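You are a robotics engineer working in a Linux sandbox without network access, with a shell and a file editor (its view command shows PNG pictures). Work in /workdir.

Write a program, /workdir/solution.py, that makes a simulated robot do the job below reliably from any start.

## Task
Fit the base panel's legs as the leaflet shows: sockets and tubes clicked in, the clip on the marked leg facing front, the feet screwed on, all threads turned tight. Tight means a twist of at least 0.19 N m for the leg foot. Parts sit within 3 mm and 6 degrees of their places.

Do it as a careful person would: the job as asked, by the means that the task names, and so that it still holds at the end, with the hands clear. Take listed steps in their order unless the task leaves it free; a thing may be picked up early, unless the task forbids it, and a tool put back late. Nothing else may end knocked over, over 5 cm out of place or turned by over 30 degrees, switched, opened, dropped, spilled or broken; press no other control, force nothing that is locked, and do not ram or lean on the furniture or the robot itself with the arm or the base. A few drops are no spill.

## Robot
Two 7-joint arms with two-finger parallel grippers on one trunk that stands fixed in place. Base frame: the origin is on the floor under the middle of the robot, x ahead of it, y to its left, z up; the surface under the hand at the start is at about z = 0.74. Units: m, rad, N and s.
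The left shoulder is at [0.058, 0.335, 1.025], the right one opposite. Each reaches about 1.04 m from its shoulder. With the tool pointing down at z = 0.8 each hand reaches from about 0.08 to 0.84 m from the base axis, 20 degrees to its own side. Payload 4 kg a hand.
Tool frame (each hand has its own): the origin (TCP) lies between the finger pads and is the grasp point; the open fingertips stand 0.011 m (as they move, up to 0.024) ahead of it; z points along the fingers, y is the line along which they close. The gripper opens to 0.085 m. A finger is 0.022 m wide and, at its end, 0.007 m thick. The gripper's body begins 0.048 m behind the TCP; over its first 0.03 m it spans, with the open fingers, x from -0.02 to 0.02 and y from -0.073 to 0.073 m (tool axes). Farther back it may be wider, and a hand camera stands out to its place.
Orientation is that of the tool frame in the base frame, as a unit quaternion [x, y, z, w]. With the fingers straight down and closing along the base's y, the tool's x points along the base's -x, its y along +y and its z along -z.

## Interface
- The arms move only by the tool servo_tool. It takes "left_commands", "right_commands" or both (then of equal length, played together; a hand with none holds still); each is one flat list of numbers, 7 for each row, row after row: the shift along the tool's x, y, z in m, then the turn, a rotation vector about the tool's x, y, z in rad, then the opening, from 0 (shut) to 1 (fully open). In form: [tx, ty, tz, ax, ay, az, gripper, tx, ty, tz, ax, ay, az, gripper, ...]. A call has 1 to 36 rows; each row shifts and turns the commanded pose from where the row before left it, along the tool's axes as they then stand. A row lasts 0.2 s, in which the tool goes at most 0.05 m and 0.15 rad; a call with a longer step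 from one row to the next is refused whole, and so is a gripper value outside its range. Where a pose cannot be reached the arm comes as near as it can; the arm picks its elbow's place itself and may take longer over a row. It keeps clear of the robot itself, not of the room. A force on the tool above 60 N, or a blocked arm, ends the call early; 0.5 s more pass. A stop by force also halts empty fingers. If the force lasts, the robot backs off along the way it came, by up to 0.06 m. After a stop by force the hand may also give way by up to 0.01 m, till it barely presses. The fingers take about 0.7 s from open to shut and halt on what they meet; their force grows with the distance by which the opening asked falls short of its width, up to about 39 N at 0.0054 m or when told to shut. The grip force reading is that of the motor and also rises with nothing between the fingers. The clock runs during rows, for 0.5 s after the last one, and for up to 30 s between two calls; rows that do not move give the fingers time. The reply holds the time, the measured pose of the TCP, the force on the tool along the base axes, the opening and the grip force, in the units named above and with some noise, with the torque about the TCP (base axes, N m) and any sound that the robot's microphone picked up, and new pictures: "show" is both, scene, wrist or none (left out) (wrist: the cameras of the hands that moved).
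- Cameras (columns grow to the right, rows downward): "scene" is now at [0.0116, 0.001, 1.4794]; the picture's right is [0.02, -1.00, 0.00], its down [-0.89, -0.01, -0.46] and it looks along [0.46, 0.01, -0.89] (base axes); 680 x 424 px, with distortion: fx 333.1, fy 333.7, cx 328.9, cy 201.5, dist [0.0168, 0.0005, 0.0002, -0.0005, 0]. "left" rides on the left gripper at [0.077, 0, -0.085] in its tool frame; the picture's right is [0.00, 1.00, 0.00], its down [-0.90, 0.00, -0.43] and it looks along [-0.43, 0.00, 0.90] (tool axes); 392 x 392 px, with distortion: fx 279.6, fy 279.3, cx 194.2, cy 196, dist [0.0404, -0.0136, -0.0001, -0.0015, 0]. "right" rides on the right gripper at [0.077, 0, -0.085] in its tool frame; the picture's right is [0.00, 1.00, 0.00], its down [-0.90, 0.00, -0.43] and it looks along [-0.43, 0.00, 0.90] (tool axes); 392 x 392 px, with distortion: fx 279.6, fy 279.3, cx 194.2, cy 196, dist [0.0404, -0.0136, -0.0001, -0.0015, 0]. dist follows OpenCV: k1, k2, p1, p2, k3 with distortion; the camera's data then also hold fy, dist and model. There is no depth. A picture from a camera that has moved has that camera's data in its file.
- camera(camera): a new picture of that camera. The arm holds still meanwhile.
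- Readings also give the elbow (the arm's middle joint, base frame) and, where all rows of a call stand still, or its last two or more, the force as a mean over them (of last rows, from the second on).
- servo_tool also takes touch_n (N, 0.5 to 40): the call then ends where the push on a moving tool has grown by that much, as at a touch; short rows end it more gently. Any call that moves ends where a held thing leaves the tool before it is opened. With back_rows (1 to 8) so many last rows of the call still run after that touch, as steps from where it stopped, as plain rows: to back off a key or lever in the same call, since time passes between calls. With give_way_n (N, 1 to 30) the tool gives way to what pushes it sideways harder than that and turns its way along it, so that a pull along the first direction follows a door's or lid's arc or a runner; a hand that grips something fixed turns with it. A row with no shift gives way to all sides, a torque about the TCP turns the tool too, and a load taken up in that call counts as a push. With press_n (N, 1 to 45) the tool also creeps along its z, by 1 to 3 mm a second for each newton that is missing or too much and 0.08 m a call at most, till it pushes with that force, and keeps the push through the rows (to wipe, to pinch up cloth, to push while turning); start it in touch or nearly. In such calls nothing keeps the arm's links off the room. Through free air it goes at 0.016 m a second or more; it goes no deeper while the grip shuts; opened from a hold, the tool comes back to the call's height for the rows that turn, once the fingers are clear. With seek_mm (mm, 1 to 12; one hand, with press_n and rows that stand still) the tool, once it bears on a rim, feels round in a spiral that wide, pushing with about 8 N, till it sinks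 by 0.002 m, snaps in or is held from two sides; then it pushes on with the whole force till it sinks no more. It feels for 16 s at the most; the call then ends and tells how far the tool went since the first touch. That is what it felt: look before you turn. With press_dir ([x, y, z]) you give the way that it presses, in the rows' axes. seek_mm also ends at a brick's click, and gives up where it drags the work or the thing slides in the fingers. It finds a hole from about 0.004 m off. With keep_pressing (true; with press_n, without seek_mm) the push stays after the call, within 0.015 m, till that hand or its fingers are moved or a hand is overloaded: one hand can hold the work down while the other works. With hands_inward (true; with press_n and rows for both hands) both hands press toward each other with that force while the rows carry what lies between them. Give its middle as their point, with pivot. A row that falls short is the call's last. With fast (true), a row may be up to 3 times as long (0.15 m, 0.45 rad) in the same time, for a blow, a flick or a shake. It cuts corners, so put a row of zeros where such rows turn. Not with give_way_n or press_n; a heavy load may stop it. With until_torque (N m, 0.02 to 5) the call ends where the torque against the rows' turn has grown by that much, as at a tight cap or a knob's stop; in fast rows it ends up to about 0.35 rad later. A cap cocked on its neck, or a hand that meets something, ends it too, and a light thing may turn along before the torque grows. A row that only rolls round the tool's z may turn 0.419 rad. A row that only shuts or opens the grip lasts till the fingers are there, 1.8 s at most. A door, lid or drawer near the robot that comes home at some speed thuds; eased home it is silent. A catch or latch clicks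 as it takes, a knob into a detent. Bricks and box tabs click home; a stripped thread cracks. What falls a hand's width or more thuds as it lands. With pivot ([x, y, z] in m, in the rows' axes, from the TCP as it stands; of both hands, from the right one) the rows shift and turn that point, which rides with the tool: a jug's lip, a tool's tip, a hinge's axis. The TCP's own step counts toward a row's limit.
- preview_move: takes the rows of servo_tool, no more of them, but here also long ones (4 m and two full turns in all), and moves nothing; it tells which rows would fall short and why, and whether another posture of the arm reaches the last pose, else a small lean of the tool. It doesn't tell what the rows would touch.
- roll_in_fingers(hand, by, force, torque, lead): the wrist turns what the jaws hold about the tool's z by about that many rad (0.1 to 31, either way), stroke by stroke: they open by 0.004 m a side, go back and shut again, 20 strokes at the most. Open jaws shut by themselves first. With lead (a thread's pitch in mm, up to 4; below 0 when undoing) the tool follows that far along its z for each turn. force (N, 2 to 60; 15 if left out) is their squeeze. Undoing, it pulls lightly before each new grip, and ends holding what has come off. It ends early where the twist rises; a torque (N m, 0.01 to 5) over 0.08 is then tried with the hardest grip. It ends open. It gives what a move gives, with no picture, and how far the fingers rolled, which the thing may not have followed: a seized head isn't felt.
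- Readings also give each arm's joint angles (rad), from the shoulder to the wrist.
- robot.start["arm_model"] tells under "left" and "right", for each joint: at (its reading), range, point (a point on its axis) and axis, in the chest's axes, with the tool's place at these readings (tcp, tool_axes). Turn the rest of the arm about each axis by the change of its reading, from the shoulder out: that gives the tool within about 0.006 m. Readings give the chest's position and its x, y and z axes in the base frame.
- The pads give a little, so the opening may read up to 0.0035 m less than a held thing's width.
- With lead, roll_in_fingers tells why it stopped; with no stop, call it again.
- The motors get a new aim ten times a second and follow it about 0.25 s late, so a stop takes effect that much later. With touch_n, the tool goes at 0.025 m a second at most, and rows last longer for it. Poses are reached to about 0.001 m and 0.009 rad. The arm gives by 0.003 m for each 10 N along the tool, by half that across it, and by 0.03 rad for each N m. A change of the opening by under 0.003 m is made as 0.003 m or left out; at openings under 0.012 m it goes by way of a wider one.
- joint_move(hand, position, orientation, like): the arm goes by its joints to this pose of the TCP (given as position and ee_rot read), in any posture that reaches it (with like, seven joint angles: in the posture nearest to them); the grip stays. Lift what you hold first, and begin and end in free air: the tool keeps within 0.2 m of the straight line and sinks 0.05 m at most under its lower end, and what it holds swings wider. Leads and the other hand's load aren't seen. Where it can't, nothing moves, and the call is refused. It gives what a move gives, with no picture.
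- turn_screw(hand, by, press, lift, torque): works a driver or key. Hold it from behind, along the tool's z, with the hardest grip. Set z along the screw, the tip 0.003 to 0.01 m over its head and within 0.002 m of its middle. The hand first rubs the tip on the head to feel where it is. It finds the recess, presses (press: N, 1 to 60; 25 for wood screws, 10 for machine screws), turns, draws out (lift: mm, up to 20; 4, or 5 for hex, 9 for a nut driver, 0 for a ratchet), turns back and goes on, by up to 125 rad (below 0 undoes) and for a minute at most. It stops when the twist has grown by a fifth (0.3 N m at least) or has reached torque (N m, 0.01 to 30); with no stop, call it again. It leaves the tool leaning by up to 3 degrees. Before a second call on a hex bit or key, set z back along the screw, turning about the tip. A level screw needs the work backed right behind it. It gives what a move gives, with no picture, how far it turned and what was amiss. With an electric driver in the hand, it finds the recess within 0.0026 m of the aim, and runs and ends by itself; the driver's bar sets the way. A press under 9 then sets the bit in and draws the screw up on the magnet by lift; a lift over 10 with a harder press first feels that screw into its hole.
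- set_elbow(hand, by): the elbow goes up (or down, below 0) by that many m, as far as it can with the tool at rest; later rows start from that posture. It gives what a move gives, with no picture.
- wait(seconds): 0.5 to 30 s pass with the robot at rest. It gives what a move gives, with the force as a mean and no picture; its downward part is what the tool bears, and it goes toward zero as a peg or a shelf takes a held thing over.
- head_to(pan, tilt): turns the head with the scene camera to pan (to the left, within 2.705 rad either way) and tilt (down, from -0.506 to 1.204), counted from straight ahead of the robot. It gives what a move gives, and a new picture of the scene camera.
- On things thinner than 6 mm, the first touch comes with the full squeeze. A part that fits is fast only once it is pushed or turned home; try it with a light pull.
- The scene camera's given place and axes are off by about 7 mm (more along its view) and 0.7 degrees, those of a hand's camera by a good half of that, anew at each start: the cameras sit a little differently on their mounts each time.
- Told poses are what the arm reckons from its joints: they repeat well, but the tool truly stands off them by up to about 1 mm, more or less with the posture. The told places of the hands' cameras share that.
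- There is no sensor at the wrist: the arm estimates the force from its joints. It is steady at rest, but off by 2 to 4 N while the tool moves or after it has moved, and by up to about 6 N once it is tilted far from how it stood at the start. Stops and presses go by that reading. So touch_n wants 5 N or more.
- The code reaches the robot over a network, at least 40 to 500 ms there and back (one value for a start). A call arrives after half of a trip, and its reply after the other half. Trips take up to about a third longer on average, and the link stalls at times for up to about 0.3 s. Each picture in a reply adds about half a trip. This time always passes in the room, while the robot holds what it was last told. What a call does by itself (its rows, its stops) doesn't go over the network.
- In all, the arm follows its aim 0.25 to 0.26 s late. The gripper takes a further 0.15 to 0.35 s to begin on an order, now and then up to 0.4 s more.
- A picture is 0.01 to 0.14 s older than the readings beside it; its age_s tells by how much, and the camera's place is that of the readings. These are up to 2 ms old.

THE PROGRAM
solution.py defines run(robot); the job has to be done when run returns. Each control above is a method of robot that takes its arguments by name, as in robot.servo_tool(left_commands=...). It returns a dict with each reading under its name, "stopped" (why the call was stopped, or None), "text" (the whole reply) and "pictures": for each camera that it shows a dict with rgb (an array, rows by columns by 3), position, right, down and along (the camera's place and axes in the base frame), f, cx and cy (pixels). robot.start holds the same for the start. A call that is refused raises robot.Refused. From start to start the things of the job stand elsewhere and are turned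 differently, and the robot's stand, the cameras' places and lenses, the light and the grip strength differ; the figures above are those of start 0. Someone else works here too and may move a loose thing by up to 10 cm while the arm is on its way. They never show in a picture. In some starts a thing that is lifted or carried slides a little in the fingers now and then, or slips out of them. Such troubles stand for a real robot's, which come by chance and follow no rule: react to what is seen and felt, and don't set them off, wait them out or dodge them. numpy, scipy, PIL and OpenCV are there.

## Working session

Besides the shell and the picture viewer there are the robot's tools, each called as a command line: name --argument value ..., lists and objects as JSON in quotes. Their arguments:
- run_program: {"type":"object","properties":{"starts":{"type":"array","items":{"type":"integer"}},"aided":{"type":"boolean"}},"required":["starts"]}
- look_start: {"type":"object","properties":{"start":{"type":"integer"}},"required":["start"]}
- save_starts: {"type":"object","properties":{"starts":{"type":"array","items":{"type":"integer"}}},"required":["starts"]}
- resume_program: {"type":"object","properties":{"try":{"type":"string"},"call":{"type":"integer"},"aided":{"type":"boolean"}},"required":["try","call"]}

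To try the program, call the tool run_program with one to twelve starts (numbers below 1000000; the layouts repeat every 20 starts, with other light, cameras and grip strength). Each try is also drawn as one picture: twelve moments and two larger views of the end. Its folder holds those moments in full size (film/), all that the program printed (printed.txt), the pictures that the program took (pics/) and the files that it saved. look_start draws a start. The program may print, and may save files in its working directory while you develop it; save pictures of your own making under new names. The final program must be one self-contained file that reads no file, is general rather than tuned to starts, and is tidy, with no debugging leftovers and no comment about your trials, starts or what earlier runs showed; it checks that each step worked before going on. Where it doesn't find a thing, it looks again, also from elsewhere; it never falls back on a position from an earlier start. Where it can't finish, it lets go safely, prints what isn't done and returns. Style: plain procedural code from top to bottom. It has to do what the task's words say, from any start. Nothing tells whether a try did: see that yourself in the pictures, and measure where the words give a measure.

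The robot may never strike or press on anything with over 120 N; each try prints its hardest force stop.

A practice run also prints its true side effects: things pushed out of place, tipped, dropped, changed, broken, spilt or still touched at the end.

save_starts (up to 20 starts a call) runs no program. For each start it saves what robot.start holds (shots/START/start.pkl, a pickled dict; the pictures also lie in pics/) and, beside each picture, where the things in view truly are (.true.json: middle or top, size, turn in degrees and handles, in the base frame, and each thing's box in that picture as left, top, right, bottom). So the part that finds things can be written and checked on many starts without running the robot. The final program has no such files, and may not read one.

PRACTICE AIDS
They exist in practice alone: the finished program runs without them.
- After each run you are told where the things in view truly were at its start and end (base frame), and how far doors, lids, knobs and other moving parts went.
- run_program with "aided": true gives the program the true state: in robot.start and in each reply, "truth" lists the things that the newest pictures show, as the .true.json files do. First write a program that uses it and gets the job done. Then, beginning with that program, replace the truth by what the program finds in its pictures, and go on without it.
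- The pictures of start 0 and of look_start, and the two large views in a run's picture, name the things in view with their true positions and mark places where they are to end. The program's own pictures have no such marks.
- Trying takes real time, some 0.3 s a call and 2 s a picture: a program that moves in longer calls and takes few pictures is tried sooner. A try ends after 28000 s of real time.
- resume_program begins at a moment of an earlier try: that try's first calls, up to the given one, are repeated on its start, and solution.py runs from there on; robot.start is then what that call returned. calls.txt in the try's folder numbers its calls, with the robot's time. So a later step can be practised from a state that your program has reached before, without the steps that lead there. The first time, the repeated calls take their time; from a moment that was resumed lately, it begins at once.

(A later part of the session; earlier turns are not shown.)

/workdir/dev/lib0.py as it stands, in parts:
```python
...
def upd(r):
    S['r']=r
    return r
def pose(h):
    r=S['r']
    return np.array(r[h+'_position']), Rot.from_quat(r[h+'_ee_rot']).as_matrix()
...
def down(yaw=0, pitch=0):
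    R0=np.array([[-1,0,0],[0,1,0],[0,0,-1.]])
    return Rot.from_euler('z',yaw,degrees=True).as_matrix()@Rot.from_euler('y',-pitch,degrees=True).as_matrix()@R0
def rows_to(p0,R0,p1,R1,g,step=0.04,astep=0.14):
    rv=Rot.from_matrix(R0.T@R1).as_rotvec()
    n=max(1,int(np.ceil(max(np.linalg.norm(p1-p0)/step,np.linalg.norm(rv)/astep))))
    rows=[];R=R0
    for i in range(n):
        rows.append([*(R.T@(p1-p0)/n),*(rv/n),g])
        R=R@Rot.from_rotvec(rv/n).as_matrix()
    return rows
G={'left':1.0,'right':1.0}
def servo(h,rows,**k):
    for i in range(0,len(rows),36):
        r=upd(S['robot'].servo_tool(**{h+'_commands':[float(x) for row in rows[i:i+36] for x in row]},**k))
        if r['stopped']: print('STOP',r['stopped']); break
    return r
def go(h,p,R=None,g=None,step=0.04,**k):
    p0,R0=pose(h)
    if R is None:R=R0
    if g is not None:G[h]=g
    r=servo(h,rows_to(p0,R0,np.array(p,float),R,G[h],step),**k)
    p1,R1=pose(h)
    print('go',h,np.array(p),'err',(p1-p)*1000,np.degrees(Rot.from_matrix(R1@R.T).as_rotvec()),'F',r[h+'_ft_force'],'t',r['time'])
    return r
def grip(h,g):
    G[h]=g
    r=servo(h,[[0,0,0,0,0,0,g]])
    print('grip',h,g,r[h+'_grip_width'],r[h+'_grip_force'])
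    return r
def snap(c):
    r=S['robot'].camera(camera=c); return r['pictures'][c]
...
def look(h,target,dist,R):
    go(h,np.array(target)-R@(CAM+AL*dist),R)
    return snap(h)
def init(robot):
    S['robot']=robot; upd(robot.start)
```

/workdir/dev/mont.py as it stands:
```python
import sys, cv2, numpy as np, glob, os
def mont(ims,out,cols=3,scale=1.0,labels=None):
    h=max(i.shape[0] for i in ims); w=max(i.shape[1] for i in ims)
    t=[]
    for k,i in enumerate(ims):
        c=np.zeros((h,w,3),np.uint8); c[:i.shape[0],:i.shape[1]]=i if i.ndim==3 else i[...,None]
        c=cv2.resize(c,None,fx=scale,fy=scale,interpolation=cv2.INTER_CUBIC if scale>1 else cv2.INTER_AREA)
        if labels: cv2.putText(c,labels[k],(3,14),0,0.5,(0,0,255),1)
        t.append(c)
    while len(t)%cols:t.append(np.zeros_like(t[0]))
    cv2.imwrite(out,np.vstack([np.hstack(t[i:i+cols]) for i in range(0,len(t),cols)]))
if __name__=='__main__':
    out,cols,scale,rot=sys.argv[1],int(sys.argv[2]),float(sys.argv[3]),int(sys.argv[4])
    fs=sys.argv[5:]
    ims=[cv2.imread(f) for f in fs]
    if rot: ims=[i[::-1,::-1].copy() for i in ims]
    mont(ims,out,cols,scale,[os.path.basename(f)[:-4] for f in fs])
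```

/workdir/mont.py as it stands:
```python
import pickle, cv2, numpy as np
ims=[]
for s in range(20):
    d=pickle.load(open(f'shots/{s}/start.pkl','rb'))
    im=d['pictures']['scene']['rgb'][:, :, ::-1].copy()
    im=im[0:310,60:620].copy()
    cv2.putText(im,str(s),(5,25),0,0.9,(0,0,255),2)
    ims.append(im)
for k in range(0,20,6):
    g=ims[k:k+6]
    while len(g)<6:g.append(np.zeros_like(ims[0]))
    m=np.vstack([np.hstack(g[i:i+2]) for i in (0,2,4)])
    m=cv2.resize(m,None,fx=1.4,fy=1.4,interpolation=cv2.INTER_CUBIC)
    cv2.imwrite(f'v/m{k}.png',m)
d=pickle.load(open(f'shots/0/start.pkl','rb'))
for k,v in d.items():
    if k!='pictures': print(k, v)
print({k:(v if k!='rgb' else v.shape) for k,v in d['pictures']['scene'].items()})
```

View /workdir/v/a.png

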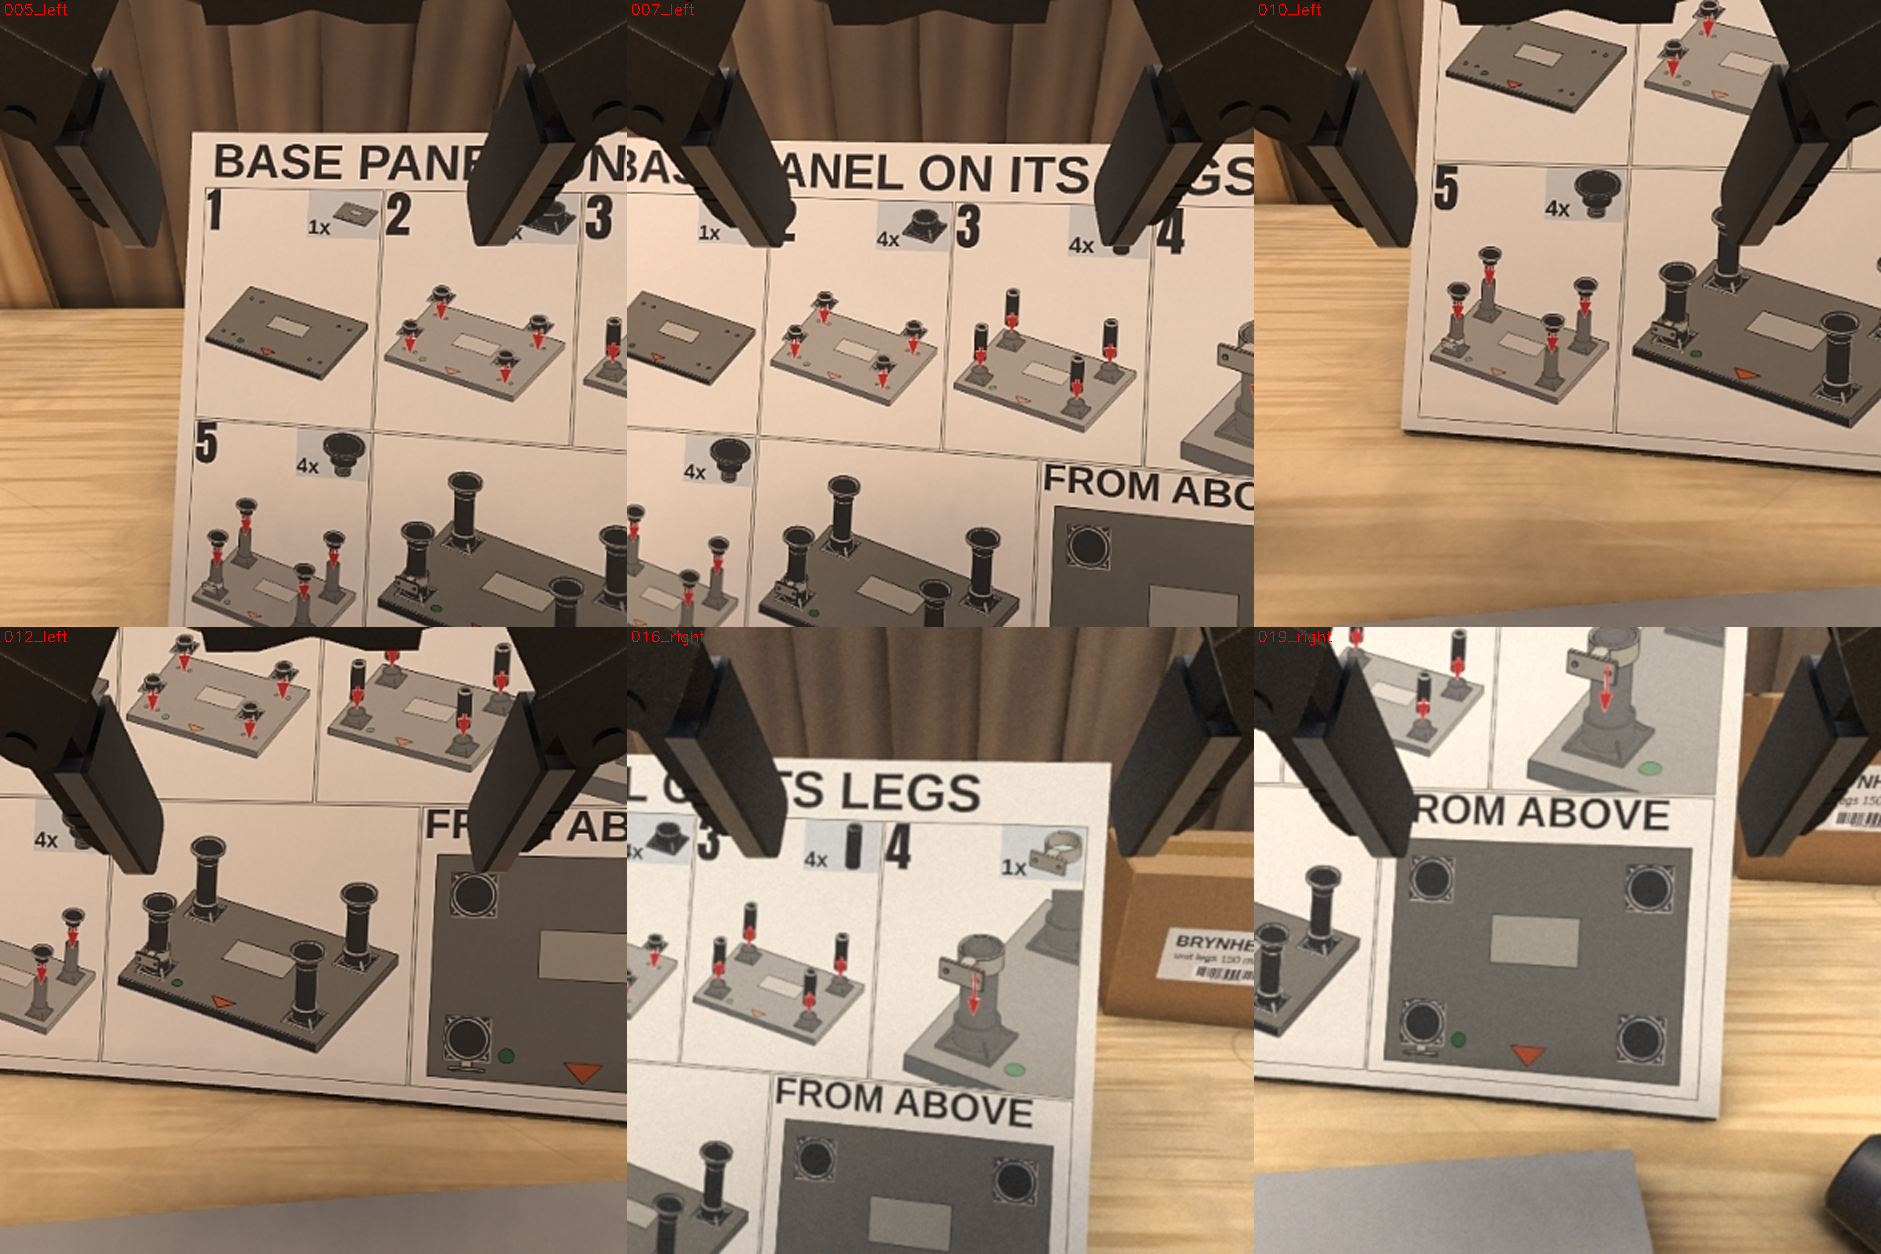

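View /workdir/v/b.png

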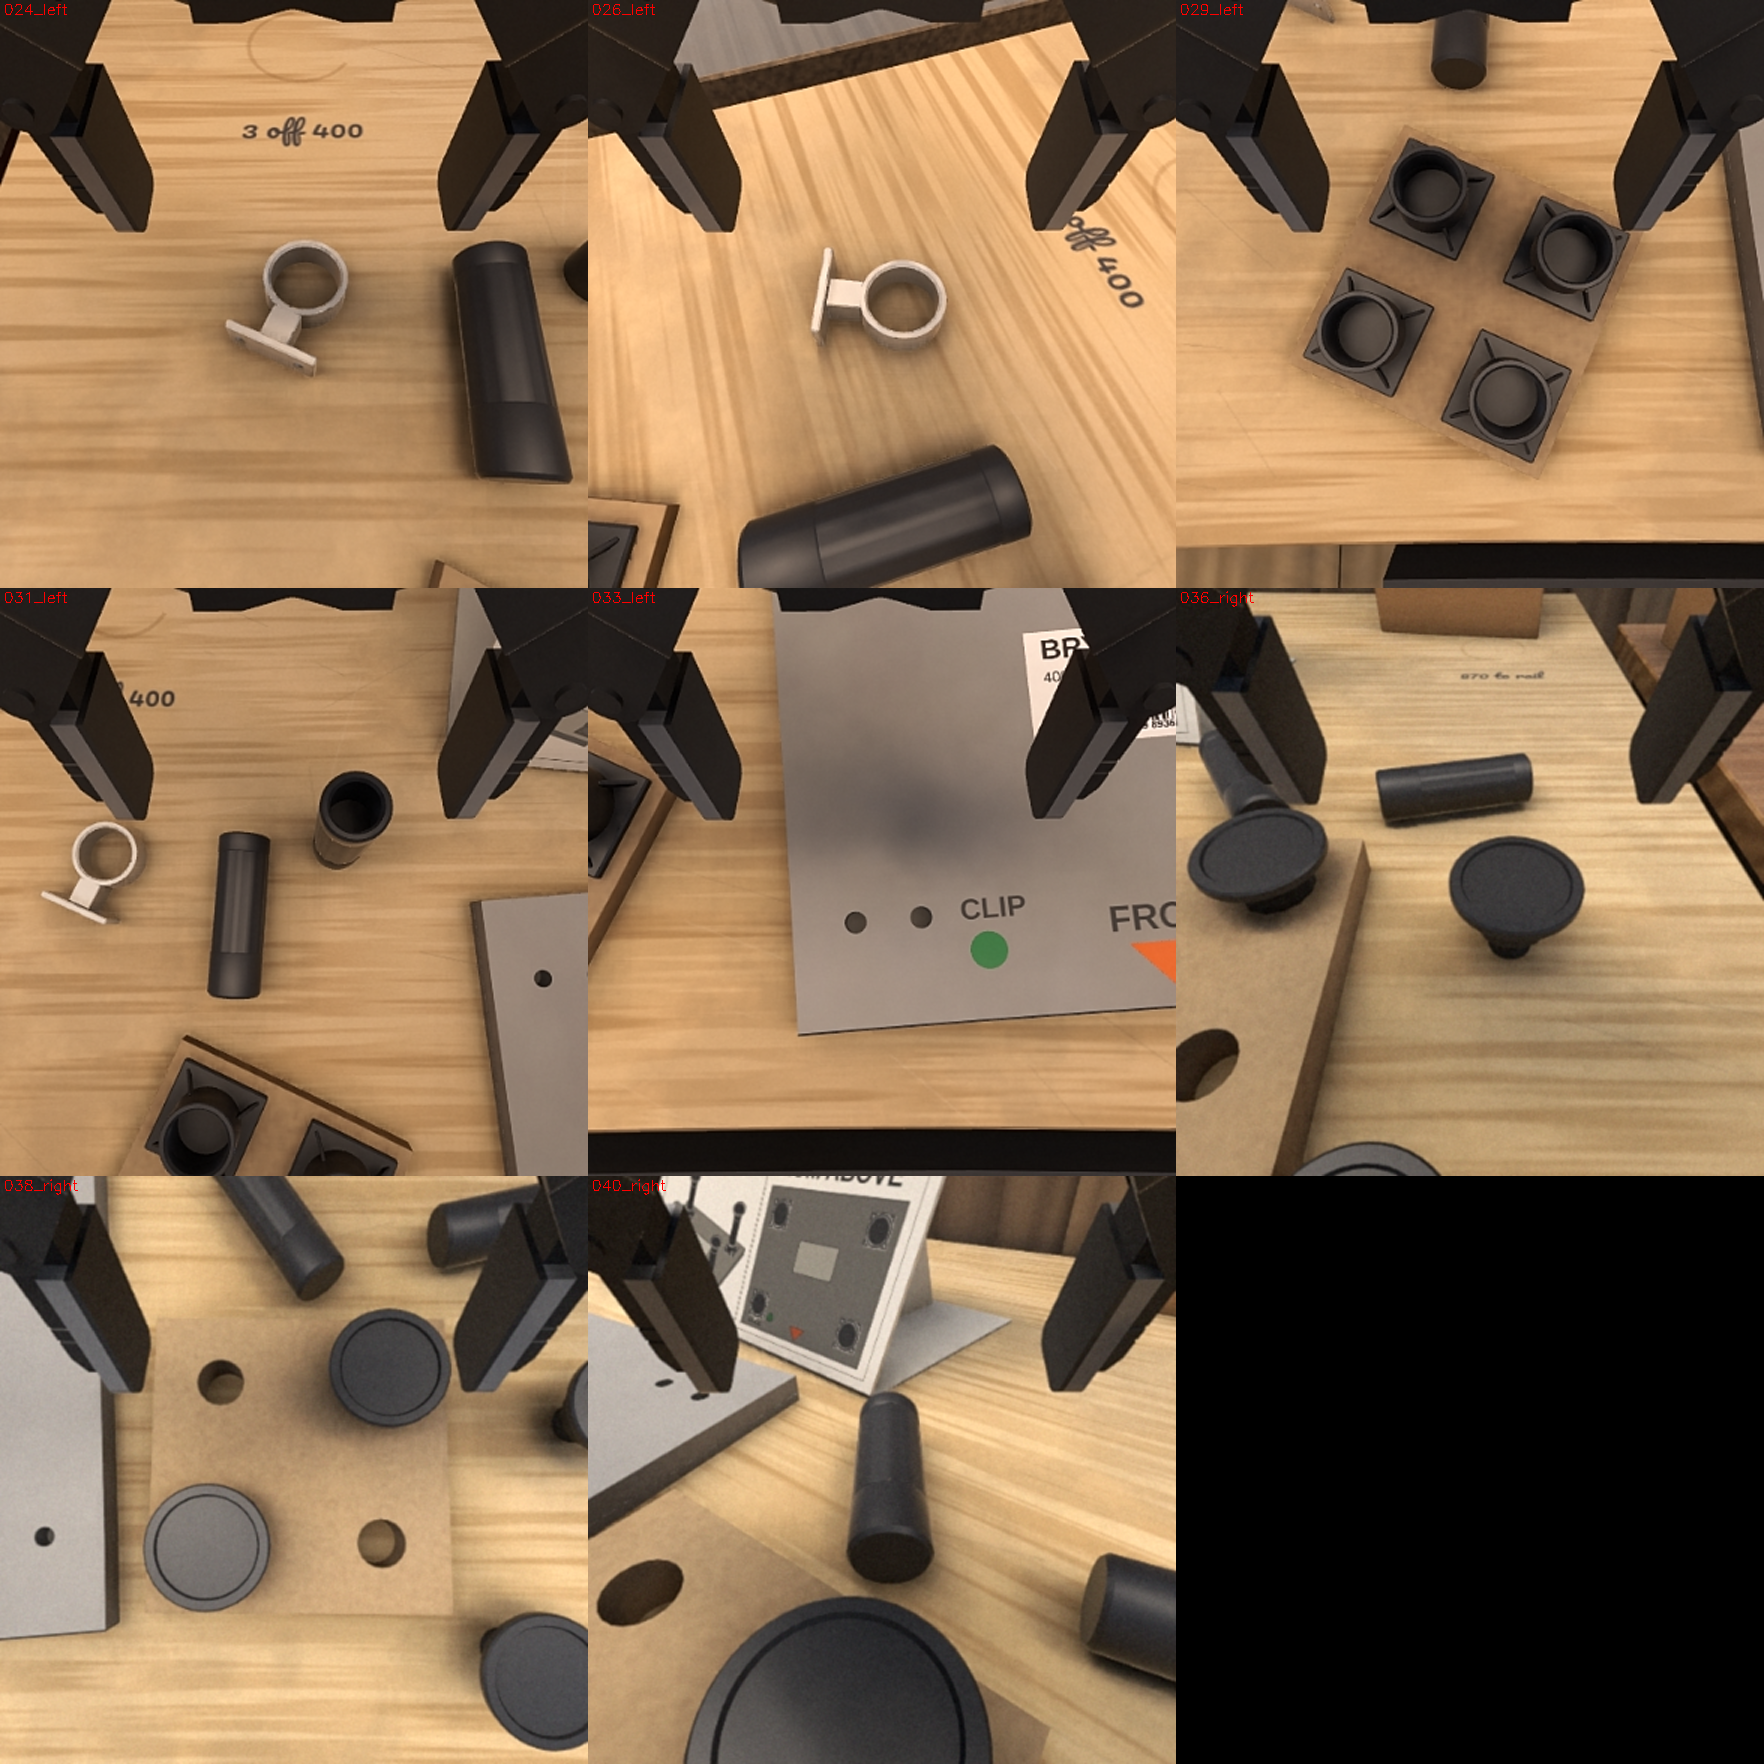

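```bash
cd /workdir; cat dev/lib0.py > solution.py; cat >> solution.py <<'E'
def run(robot):
    init(robot)
    go('right',[0.4,-0.4,1.05],down(-45))
    go('left',[0.4,0.3,1.05],down())
    c=np.array([0.384,0.072,0.758])
    look('left',c+[-0.03,0,0],0.42,down(0,-15))
    look('left',c,0.42,down(90,-15))
    look('left',c,0.40,down(180,0))
    look('left',c+[-0.09,0.14,0],0.2,down(180,0))
    look('left',c+[-0.09,0.14,0],0.2,down(90,0))
    look('left',c+[-0.09,0.14,0],0.2,down(0,0))
    look('left',c+[0.09,0.14,0],0.2,down(0,0))
    look('left',c+[0.11,-0.13,0],0.2,down(0,0))
    look('left',c+[-0.09,-0.14,0],0.2,down(0,0))
    go('left',[0.379,0.434,0.9],down(65),0.75)
    snap('left')
    go('left',[0.379,0.434,0.785])
    go('left',[0.379,0.434,0.780],step=0.005)
    snap('left')
    print(grip('left',0)['text'])
    snap('left')
    go('left',[0.379,0.434,0.80],step=0.005)
    go('left',[0.379,0.434,0.88])
    snap('left')
    go('left',[0.40,0.1,0.95],down(0))
    snap('left')
    go('right',[0.40,-0.3,1.05],down(-45))
    R=Rot.from_euler('z',90,degrees=True).as_matrix()@down(0,65)
    print(robot.preview_move(right_commands=[float(x) for x in np.ravel(rows_to(*pose('right'),np.array([0.4,-0.1,0.95]),down(-90),1))])['text'])
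    look('right',c+[-0.09,-0.14,0],0.2,down(-90,0))
    look('right',c+[-0.09,-0.14,0],0.2,down(-180,0))
    look('right',c+[-0.09,-0.14,0],0.2,down(0,0))
    go('right',[0.40,-0.15,0.95],down(0))
    r=robot.joint_move(hand='right',position=[0.4,-0.1,0.97],orientation=Rot.from_matrix(R).as_quat().tolist())
    upd(r);print(r['text'])
    look('right',[0.40,0.1,0.94],0.17,R)
    go('left',[0.40,0.1,0.95],down(90))
    snap('right')
    snap('scene')
E
```

```text
(no output)
```

run_program --starts '[0]'

```text
start 0: the program ran to its end; ended at 65 s after 47 calls; force stops 0; side effects: lg socket2 is still touched; picture: runs/004_start0/film.png
truly, at the start (base frame, m): unit base panel middle [0.384, 0.072, 0.749], turned -86.0 degrees; leg clip middle [0.534, 0.505, 0.751], turned -115.0 degrees; leg socket middle [0.301, 0.47, 0.761], turned -115.0 degrees; leg tube middle [0.549, 0.351, 0.79], turned -97.0 degrees; leg foot middle [0.302, -0.178, 0.767], turned -90.0 degrees; leg socket middle [0.266, 0.393, 0.761], turned -115.0 degrees; leg tube middle [0.49, -0.204, 0.756], turned -145.0 degrees; leg foot middle [0.37, -0.377, 0.764], turned -56.0 degrees; leg socket middle [0.379, 0.434, 0.761], turned -115.0 degrees; leg tube middle [0.503, 0.415, 0.756], turned 176.0 degrees; leg foot middle [0.245, -0.331, 0.764], turned -104.0 degrees; leg socket middle [0.343, 0.357, 0.761], turned -115.0 degrees; leg tube middle [0.485, -0.347, 0.756], turned 102.0 degrees; leg foot middle [0.387, -0.263, 0.767], turned -90.0 degrees; leaflet middle [0.68, 0.058, 0.873], turned -96.0 degrees; foot board middle [0.345, -0.22, 0.752], turned -90.0 degrees
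truly, at the end (base frame, m): unit base panel middle [0.384, 0.072, 0.749], turned -86.0 degrees; leg clip middle [0.534, 0.505, 0.751], turned -115.0 degrees; leg socket middle [0.301, 0.47, 0.761], turned -115.0 degrees; leg tube middle [0.549, 0.351, 0.79], turned -97.0 degrees; leg foot middle [0.302, -0.178, 0.767], turned -90.0 degrees; leg socket middle [0.266, 0.393, 0.761], turned -115.0 degrees; leg tube middle [0.49, -0.204, 0.756], turned -145.0 degrees; leg foot middle [0.37, -0.377, 0.764], turned -56.0 degrees; leg socket middle [0.401, 0.099, 0.932], turned -91.0 degrees; leg tube middle [0.503, 0.415, 0.756], turned 176.0 degrees; leg foot middle [0.245, -0.331, 0.764], turned -104.0 degrees; leg socket middle [0.343, 0.357, 0.761], turned -115.0 degrees; leg tube middle [0.485, -0.347, 0.756], turned 102.0 degrees; leg foot middle [0.387, -0.263, 0.767], turned -90.0 degrees; leaflet middle [0.68, 0.058, 0.873], turned -96.0 degrees; foot board middle [0.345, -0.22, 0.752], turned -90.0 degrees
.6
left_joint angles: [-0.803, 0.679, -0.67, 2.192, 0.834, 0.55, 1.497]
left_elbow: [0.237, 0.5219, 1.3551]
right_position: [0.3998, -0.4002, 1.0499]
right_ee_rot: [0.382, 0.924, 0.0, 0.001]
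right_ft_force: [0.5, -0.7, 0.0]
right_mean force: [0.53, -0.73, -0.04]
right_moment: [0.17, 0.11, -0.01]
right_grip_width: 0.0851
right_grip_force: 0.1
right_joint angles: [-0.623, 0.129, -0.475, 1.724, 0.063, 1.302, 2.494]
right_elbow: [0.098, -0.3649, 1.4421]
left joints allow a turn about the tool's z of: [1.92, -6.283]
chest position: [0.0001, 0.0001, 1.0248]
chest axes: [[1.0, 0.0, 0.0], [0.0, 1.0, 0.0], [0.0, 0.0, 1.0]]
head pan, tilt: [0.016, 1.091]
go left [0.379 0.434 0.8  ] err [0.2 0.4 0.2] [ 0.1233 -0.1932  0.0002] F [-2.2, 0.8, -2.8] t 36.6
go left [0.379 0.434 0.88 ] err [-0.2  0.2  0.6] [-0.0616  0.0966 -0.0001] F [-0.1, 0.1, -5.0] t 37.6
go left [0.4  0.1  0.95] err [-1.   0.1 -0.7] [0.1146 0.2292 0.    ] F [-2.0, -0.9, -0.8] t 40.3
go right [ 0.4  -0.3   1.05] err [0.8 0.8 0.1] [-0.2117  0.0877 -0.0282] F [1.2, 0.7, -0.2] t 41.7
every row is in reach
go right [ 0.294  -0.0588  0.8535] err [-0.4     1.8799  0.8392] [ 0.3242 -0.1621 -0.    ] F [0.7, 0.2, 0.0] t 44.2
go right [ 0.3032 -0.068   0.8535] err [ 0.5799 -1.5    -0.0608] [ 0.1146  0.2292 -0.2292] F [-0.8, -1.3, 0.4] t 47.3
go right [ 0.2848 -0.068   0.8535] err [-0.0799  0.3    -0.3608] [-0.1146 -0.2292  1.4896] F [-0.1, -0.5, 0.7] t 52.7
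go right [ 0.4  -0.15  0.95] err [ 0.3 -0.4  0.5] [-0.1146  0.      0.    ] F [-0.1, -0.8, -0.5] t 54.5
time: 60.4
left_position: [0.3991, 0.1003, 0.9493]
left_ee_rot: [-0.001, 1.0, 0.001, -0.002]
left_ft_force: [-1.6, -0.8, -3.1]
left_moment: [0.09, -0.37, -0.07]
left_grip_width: 0.0422
left_grip_force: 38.8
left_joint angles: [-0.157, 0.635, -1.19, 1.744, 0.628, 1.21, 1.934]
left_elbow: [0.2999, 0.3781, 1.3669]
right_position: [0.4001, -0.0997, 0.9699]
right_ee_rot: [-0.595, 0.599, 0.378, 0.38]
right_ft_force: [-1.8, -0.6, -1.6]
right_moment: [0.24, -0.39, 0.09]
right_grip_width: 0.0851
right_grip_force: 0.1
right_joint angles: [2.173, -0.927, 1.941, 2.215, -0.604, 0.529, -1.058]
right_elbow: [0.2601, -0.596, 1.282]
chest position: [0.0001, 0.0001, 1.0248]
chest axes: [[1.0, 0.0, 0.0], [0.0, 1.0, 0.0], [0.0, 0.0, 1.0]]
head pan, tilt: [0.016, 1.091]
go right [0.4    0.0396 0.9723] err [-1.5    -0.1852  0.1314] [0.1102 0.1179 0.2673] F [-1.6, 0.5, -1.3] t 61.8
go left [0.4  0.1  0.95] err [ 0.4 -0.3  0.7] [ 0.081   0.081  -0.3242] F [-1.3, -0.5, -1.9] t 64.9
```

```bash
cd /workdir; head -30 runs/004_start0/printed.txt; python3 dev/mont.py v/a.png 5 1.0 1 $(ls runs/004_start0/pics/*_left.png runs/004_start0/pics/*_right.png | grep -v 000_ | sort )
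```

```text
go right [ 0.4  -0.4   1.05] err [-0.2 -0.8 -0.5] [ 0.1058 -0.0438 -0.0282] F [0.8, 0.6, -1.0] t 2.1
go left [0.4  0.3  1.05] err [-1.  -0.4  0. ] [ 0.     -0.2292  0.    ] F [-1.1, -1.2, -2.9] t 3.7
go left [0.3296 0.072  1.0689] err [ 0.432  -0.1    -0.2842] [0.2422 0.1741 0.0837] F [-0.1, 1.4, 0.0] t 5.5
go left [0.384  0.0476 1.0689] err [0.4    0.732  0.0158] [-0.1143  0.1818  0.1395] F [-1.5, 0.8, -0.4] t 8.7
go left [0.4794 0.072  1.0339] err [ 0.0597 -0.9     0.1785] [-0.2292 -0.2292  0.1146] F [-4.2, 1.8, -2.9] t 11.8
go left [0.3032 0.212  0.8535] err [0.3799 1.9    1.1392] [ 0.3438 -0.2292 -0.2292] F [-2.5, 0.1, -0.8] t 14.3
go left [0.294  0.2028 0.8535] err [ 0.2    -0.2799 -0.1608] [-0.1621  0.      0.    ] F [-1.5, 1.1, -1.4] t 17.5
go left [0.2848 0.212  0.8535] err [ 0.0201  0.3    -0.6608] [ 0.2292  0.1146 -0.2292] F [-1.8, -1.0, -3.0] t 20.8
go left [0.4648 0.212  0.8535] err [ 0.3201  0.7    -0.4608] [-0.4584  0.3438  0.2292] F [-3.3, -0.5, -2.5] t 22.7
go left [ 0.4848 -0.058   0.8535] err [ 0.2201 -0.6    -0.0608] [0.3438 0.     0.3438] F [-1.0, 0.1, 0.0] t 25.0
go left [ 0.2848 -0.068   0.8535] err [-1.1799  1.2    -1.1608] [ 0.1146 -0.3438 -0.2292] F [-0.7, -0.2, -2.5] t 26.9
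go left [0.379 0.434 0.9  ] err [ 1.6  0.6 -2.5] [-0.4748  0.1053  0.2501] F [-1.0, -1.2, -1.4] t 30.4
go left [0.379 0.434 0.785] err [-0.7 -0.3  0.5] [ 0.0965  0.0611 -0.1586] F [-1.3, -2.1, -0.5] t 31.8
go left [0.379 0.434 0.78 ] err [ 0.2  0.3 -0.7] [ 0.1582 -0.0349 -0.0001] F [-1.3, -0.1, 0.1] t 32.8
grip left 0 0.0422 38.6
time: 34.8
left_position: [0.3796, 0.4341, 0.7796]
left_ee_rot: [-0.538, 0.843, -0.001, -0.003]
left_ft_force: [-2.2, -0.7, 0.6]
left_mean force: [-2.01, -0.62, 0.39]
left_moment: [0.07, -0.42, 0.03]
left_grip_width: 0.0422
left_grip_force: 38.6
left_joint angles: [-0.803, 0.679, -0.67, 2.192, 0.834, 0.55, 1.497]
left_elbow: [0.237, 0.5219, 1.3551]
right_position: [0.3998, -0.4002, 1.0499]
right_ee_rot: [0.382, 0.924, 0.0, 0.001]
right_ft_force: [0.5, -0.7, 0.0]
right_mean force: [0.53, -0.73, -0.04]
right_moment: [0.17, 0.11, -0.01]
```

View /workdir/v/a.png

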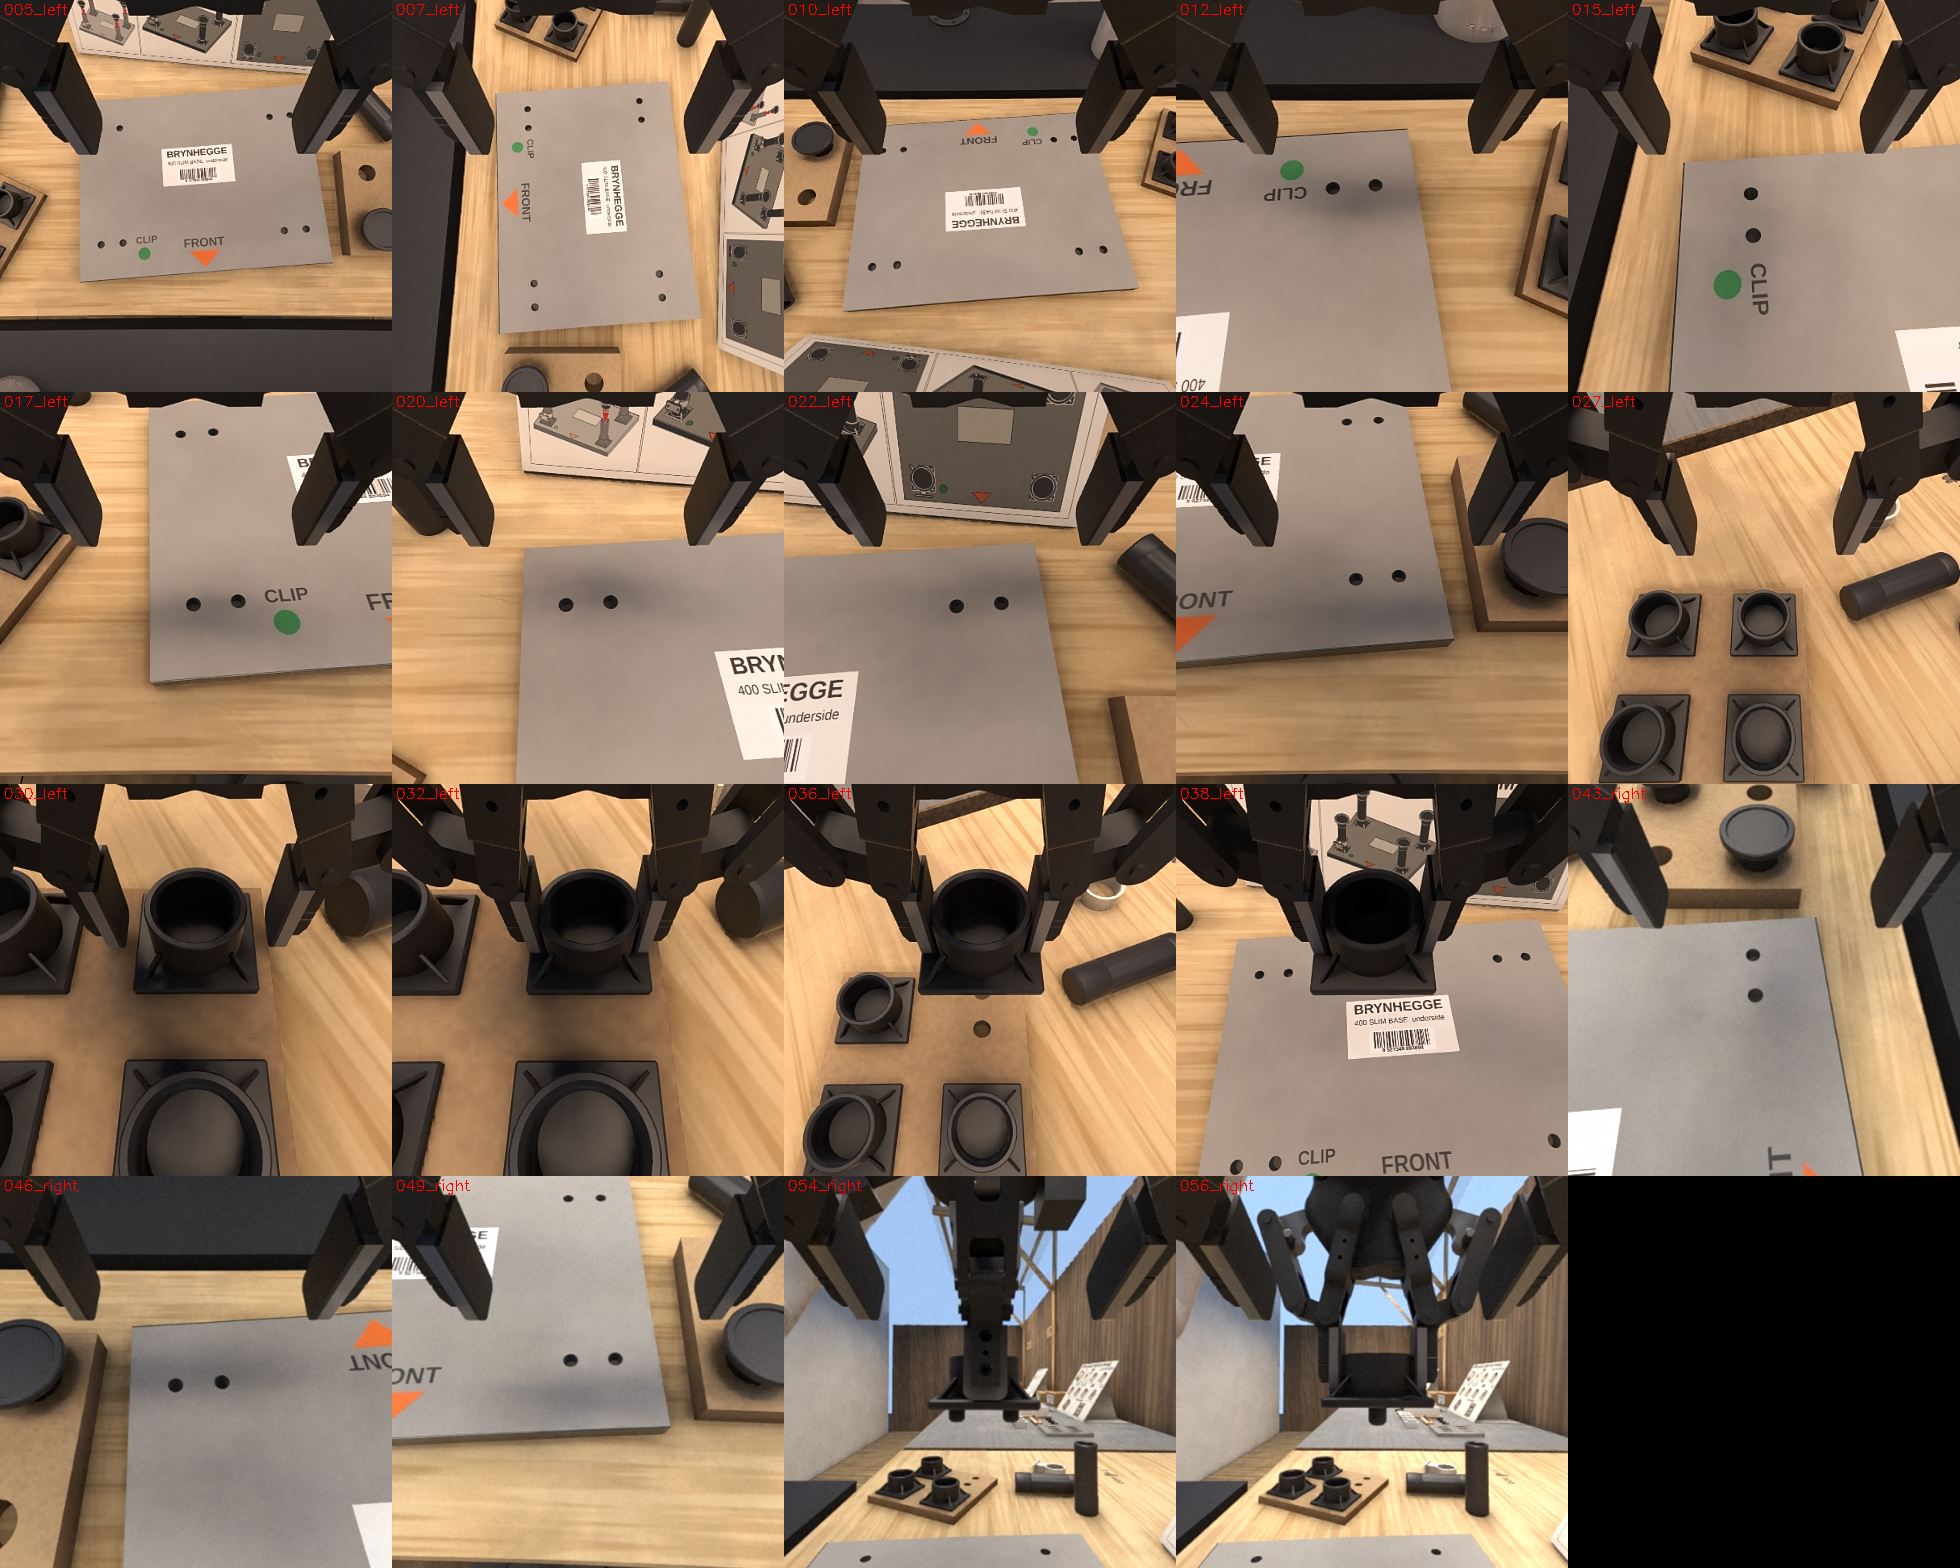

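```bash
cd /workdir; cat > dev/geo.py <<'E'
import numpy as np, cv2, json, glob
from scipy.spatial.transform import Rotation as Rot
from scipy.optimize import least_squares
np.set_printoptions(precision=4, suppress=True, linewidth=150)
def load(path):
    d=json.load(open(path[:-4]+'.json')); d={k:(np.array(v,float) if isinstance(v,list) else v) for k,v in d.items()}
    d['rgb']=cv2.imread(path)[:,:,::-1].copy(); d['name']=path[:-4].split('_')[-1]; d['path']=path
    return d
def campose(p,c=np.zeros(6)):
    R=np.stack([p['right'],p['down'],p['along']],1); u,_,v=np.linalg.svd(R); R=u@v
    return p['position']+R@c[:3], R@Rot.from_rotvec(c[3:]).as_matrix()
def proj(p,X,c=np.zeros(6)):
    o,R=campose(p,c); Y=(np.atleast_2d(X)-o)@R
    x,y=Y[:,0]/Y[:,2],Y[:,1]/Y[:,2]; k1,k2,p1,p2,k3=p['dist']; r=x*x+y*y; s=1+k1*r+k2*r*r+k3*r**3
    return np.stack([p['f']*(x*s+2*p1*x*y+p2*(r+2*x*x))+p['cx'],p['fy']*(y*s+p1*(r+2*y*y)+2*p2*x*y)+p['cy']],1)
def rays(p,uv,c=np.zeros(6)):
    K=np.array([[p['f'],0,p['cx']],[0,p['fy'],p['cy']],[0,0,1]])
    n=cv2.undistortPoints(np.array(uv,float).reshape(-1,1,2),K,p['dist']).reshape(-1,2)
    o,R=campose(p,c); return o,np.c_[n,np.ones(len(n))]@R.T
def onz(p,uv,z,c=np.zeros(6)):
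    o,d=rays(p,uv,c); return o+d*((z-o[2])/d[:,2])[:,None]
E
cat > dev/cal0.py <<'E'
import sys; sys.path.insert(0,'dev')
from geo import *
from scipy.ndimage import map_coordinates
def panel(q,H):
    c,s=np.cos(q[3]),np.sin(q[3]); return np.c_[H@np.array([[c,s],[-s,c]])+q[:2],np.full(len(H),q[2])]
H0=np.array([[sx*(0.137+d),sy*0.09] for sx in(-1,1) for sy in (-1,1) for d in (-0.016,0.016)])
q0=np.array([0.384,0.072,0.758,np.radians(-86)])
obs=[]
for f in sorted(glob.glob('runs/004_start0/pics/0*t.png')):
    n=int(f.split('/')[-1][:3])
    if n==0 or 25<n<40 or n>50: continue
    p=load(f); g=p['rgb'].astype(np.float32).mean(2)
    bg=cv2.morphologyEx(g,cv2.MORPH_CLOSE,np.ones((25,25)))
    m=(g<0.62*bg).astype(np.uint8)
    k,lab,st,ce=cv2.connectedComponentsWithStats(m)
    for i in range(1,k):
        if not 12<st[i,4]<400: continue
        X=onz(p,ce[i],0.758)[0]; d=np.linalg.norm(panel(q0,H0)-X,axis=1); j=d.argmin()
        if d[j]>0.014: continue
        a=np.linspace(0,2*np.pi,32,endpoint=False); dirs=np.c_[np.cos(a),np.sin(a)]
        rr=np.arange(1,np.sqrt(st[i,4]/np.pi)*1.5+3,0.1)
        P=ce[i]+dirs[:,None]*rr[None,:,None]
        v=map_coordinates(g,[P[...,1],P[...,0]],order=3); gr=np.gradient(v,axis=1)
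        e=ce[i]+dirs*rr[gr.argmax(1)][:,None]
        W=onz(p,e,0.758)[:,:2]
        s=least_squares(lambda t:np.linalg.norm(W-t[:2],axis=1)-t[2],[*X[:2],0.005],loss='soft_l1',f_scale=0.0002)
        if not 0.004<s.x[2]<0.006: continue
        obs.append((p,j,proj(p,[*s.x[:2],0.758])[0],s.x[2]))
print(len(obs),np.median([o[3] for o in obs]))
def res(x,full=False):
    H=np.array([[sx*(x[16]+d),(x[17] if sy<0 else x[18])] for sx in(-1,1) for sy in (-1,1) for d in (-x[19],x[19])])
    W=panel(x[:4],H)
    r=[proj(p,W[j],x[4:10] if p['name']=='left' else x[10:16])[0]-uv for p,j,uv,_ in obs]
    if full: return r
    return np.r_[np.ravel(r)/0.5,(x[2]-0.758)/0.0005,(x[17]+x[18])/1e-4,x[4:7]/0.004,x[10:13]/0.004,x[7:10]/0.007,x[13:16]/0.007]
s=least_squares(res,np.r_[q0,np.zeros(12),0.137,-0.09,0.09,0.016])
print(s.x[:3],np.degrees(s.x[3]),s.x[4:10],s.x[10:16],s.x[16:])
print(np.sqrt(np.diag(np.linalg.inv(s.jac.T@s.jac)))*1000)
for o,r in zip(obs,res(s.x,True)): print(o[0]['path'][-13:],o[1],r.round(2),end=' | ')
np.save('dev/cal0.npy',s.x)
E
python3 dev/cal0.py
```

```text
45 0.005081213848258834
[0.3832 0.0715 0.7578] -85.90902521542942 [-0.0009  0.0026 -0.0044 -0.0019  0.0055  0.0042] [ 0.0015 -0.0004  0.0018  0.0015 -0.0019 -0.0006] [ 0.135 -0.09   0.09   0.016]
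[0.1144 0.0923 0.4643 0.5997 0.2583 0.3809 0.5923 0.8884 0.8187 0.9829 1.1463 0.9649 1.4704 4.6591 5.6664 3.175  0.0781 0.1094 0.1094 0.0777]
/005_left.png 0 [0.21 0.08] | /005_left.png 1 [0.25 0.07] | /005_left.png 4 [ 0.18 -0.09] | /005_left.png 5 [ 0.16 -0.05] | /005_left.png 2 [0.03 0.11] | /005_left.png 6 [ 0.09 -0.05] | /007_left.png 5 [-0.11 -0.07] | /007_left.png 7 [-0.16 -0.14] | /007_left.png 4 [-0.06  0.  ] | /007_left.png 6 [-0.2  -0.09] | /007_left.png 0 [-0.2  -0.08] | /007_left.png 2 [-0.18  0.04] | /007_left.png 1 [-0.21 -0.19] | /007_left.png 3 [-0.23  0.04] | /010_left.png 7 [ 0.02 -0.06] | /010_left.png 6 [-0.04 -0.02] | /010_left.png 2 [0.05 0.29] | /010_left.png 3 [-0.04  0.3 ] | /010_left.png 4 [ 0.11 -0.25] | /010_left.png 1 [0.34 0.14] | /010_left.png 0 [0.33 0.03] | /012_left.png 0 [-0.06  0.16] | /012_left.png 1 [-0.    0.19] | /015_left.png 0 [0.18 0.12] | /015_left.png 1 [0.16 0.18] | /017_left.png 1 [0.07 0.15] | /017_left.png 0 [-0.03  0.11] | /017_left.png 3 [-0.1   0.18] | /017_left.png 2 [-0.23  0.08] | /020_left.png 3 [ 0.09 -0.06] | /020_left.png 2 [-0.09 -0.09] | /022_left.png 6 [ 0.07 -0.08] | /022_left.png 7 [-0.11  0.  ] | /024_left.png 4 [ 0.05 -0.42] | /024_left.png 5 [-0.13 -0.47] | /024_left.png 6 [-0.07 -0.08] | /024_left.png 7 [-0.11  0.08] | 043_right.png 4 [ 0.94 -0.86] | 043_right.png 5 [ 0.92 -0.91] | 046_right.png 5 [-0.35  0.63] | 046_right.png 4 [0.13 0.76] | 049_right.png 4 [-0.97  0.1 ] | 049_right.png 5 [-0.59  0.21] | 049_right.png 7 [-0.03  0.05] | 049_right.png 6 [-0.08 -0.02] | 
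```

```bash
cd /workdir; cat >> dev/lib0.py <<'E'
def brief(h,r,tag=''):
    p,R=pose(h)
    extra=[l for l in r['text'].split('\n') if not l.startswith(('left_','right_','chest','head','time','left joints','right joints'))]
    print(tag,'t',r['time'],p,'rv',np.degrees(Rot.from_matrix(R@down().T).as_rotvec()).round(2),'F',r[h+'_ft_force'],'M',r[h+'_moment'],'w',r[h+'_grip_width'],r[h+'_grip_force'],extra)
def still(h,n=1,**k):
    return servo(h,[[0,0,0,0,0,0,G[h]]]*n,**k)
def leg(sx,sy):
    a=np.radians(-85.9); return np.array([0.3832,0.0715])+np.array([[np.cos(a),-np.sin(a)],[np.sin(a),np.cos(a)]])@[sx*0.135,sy*0.09]
E
cat dev/lib0.py > solution.py; cat >> solution.py <<'E'
def run(robot):
    init(robot)
    h='left'
    go(h,[0.379,0.434,0.9],down(65),0.75)
    for i in range(3): brief(h,still(h,2),'still')
    for d in (0.0003,0.0003,0.0003,0.0003,-0.0003,-0.0003,-0.0003,-0.0003): brief(h,servo(h,[[0,0,d,0,0,0,G[h]]]),d)
    for i in range(3): go(h,[0.379,0.434,0.9],down(65))
    go(h,[0.379,0.434,0.80],down(65))
    go(h,[0.379,0.434,0.783],down(65),step=0.005)
    grip(h,0)
    go(h,[0.379,0.434,0.80],step=0.005)
    go(h,[0.379,0.434,0.88])
    L=leg(-1,-1); R=down(94.1)
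    go(h,[*L,0.88],R)
    go(h,[*L,0.81],R)
    go(h,[*L,0.803],R,step=0.003)
    snap(h)
    brief(h,go(h,[*L,0.785],R,step=0.003,touch_n=6),'touch')
    brief(h,still(h,8,press_n=10),'p10')
    brief(h,still(h,8,press_n=20),'p20')
    brief(h,still(h,8,press_n=30),'p30')
    brief(h,still(h,8,press_n=40),'p40')
    brief(h,still(h,2),'still')
    snap(h)
    grip(h,0.8)
    brief(h,still(h,2),'still')
    go(h,[*L,0.92],R)
    snap(h)
    T=[0.549,0.351]
    go(h,[*T,0.92],down(60))
    snap(h)
    go(h,[*T,0.85],down(60))
    go(h,[*T,0.83],down(60),step=0.005)
    grip(h,0)
    snap(h)
    go(h,[*T,0.96])
    go(h,[*L,0.96],R)
    snap(h)
    go(h,[*L,0.89],R)
    go(h,[*L,0.882],R,step=0.003)
    snap(h)
    brief(h,go(h,[*L,0.845],R,step=0.003,touch_n=6),'touch')
    brief(h,still(h,8,press_n=10),'p10')
    brief(h,still(h,8,press_n=20),'p20')
    brief(h,still(h,8,press_n=30),'p30')
    brief(h,still(h,8,press_n=40),'p40')
    brief(h,still(h,2),'still')
    snap(h)
    grip(h,0.8)
    go(h,[*L,0.96],R)
    snap(h)
E
```

```text
(no output)
```

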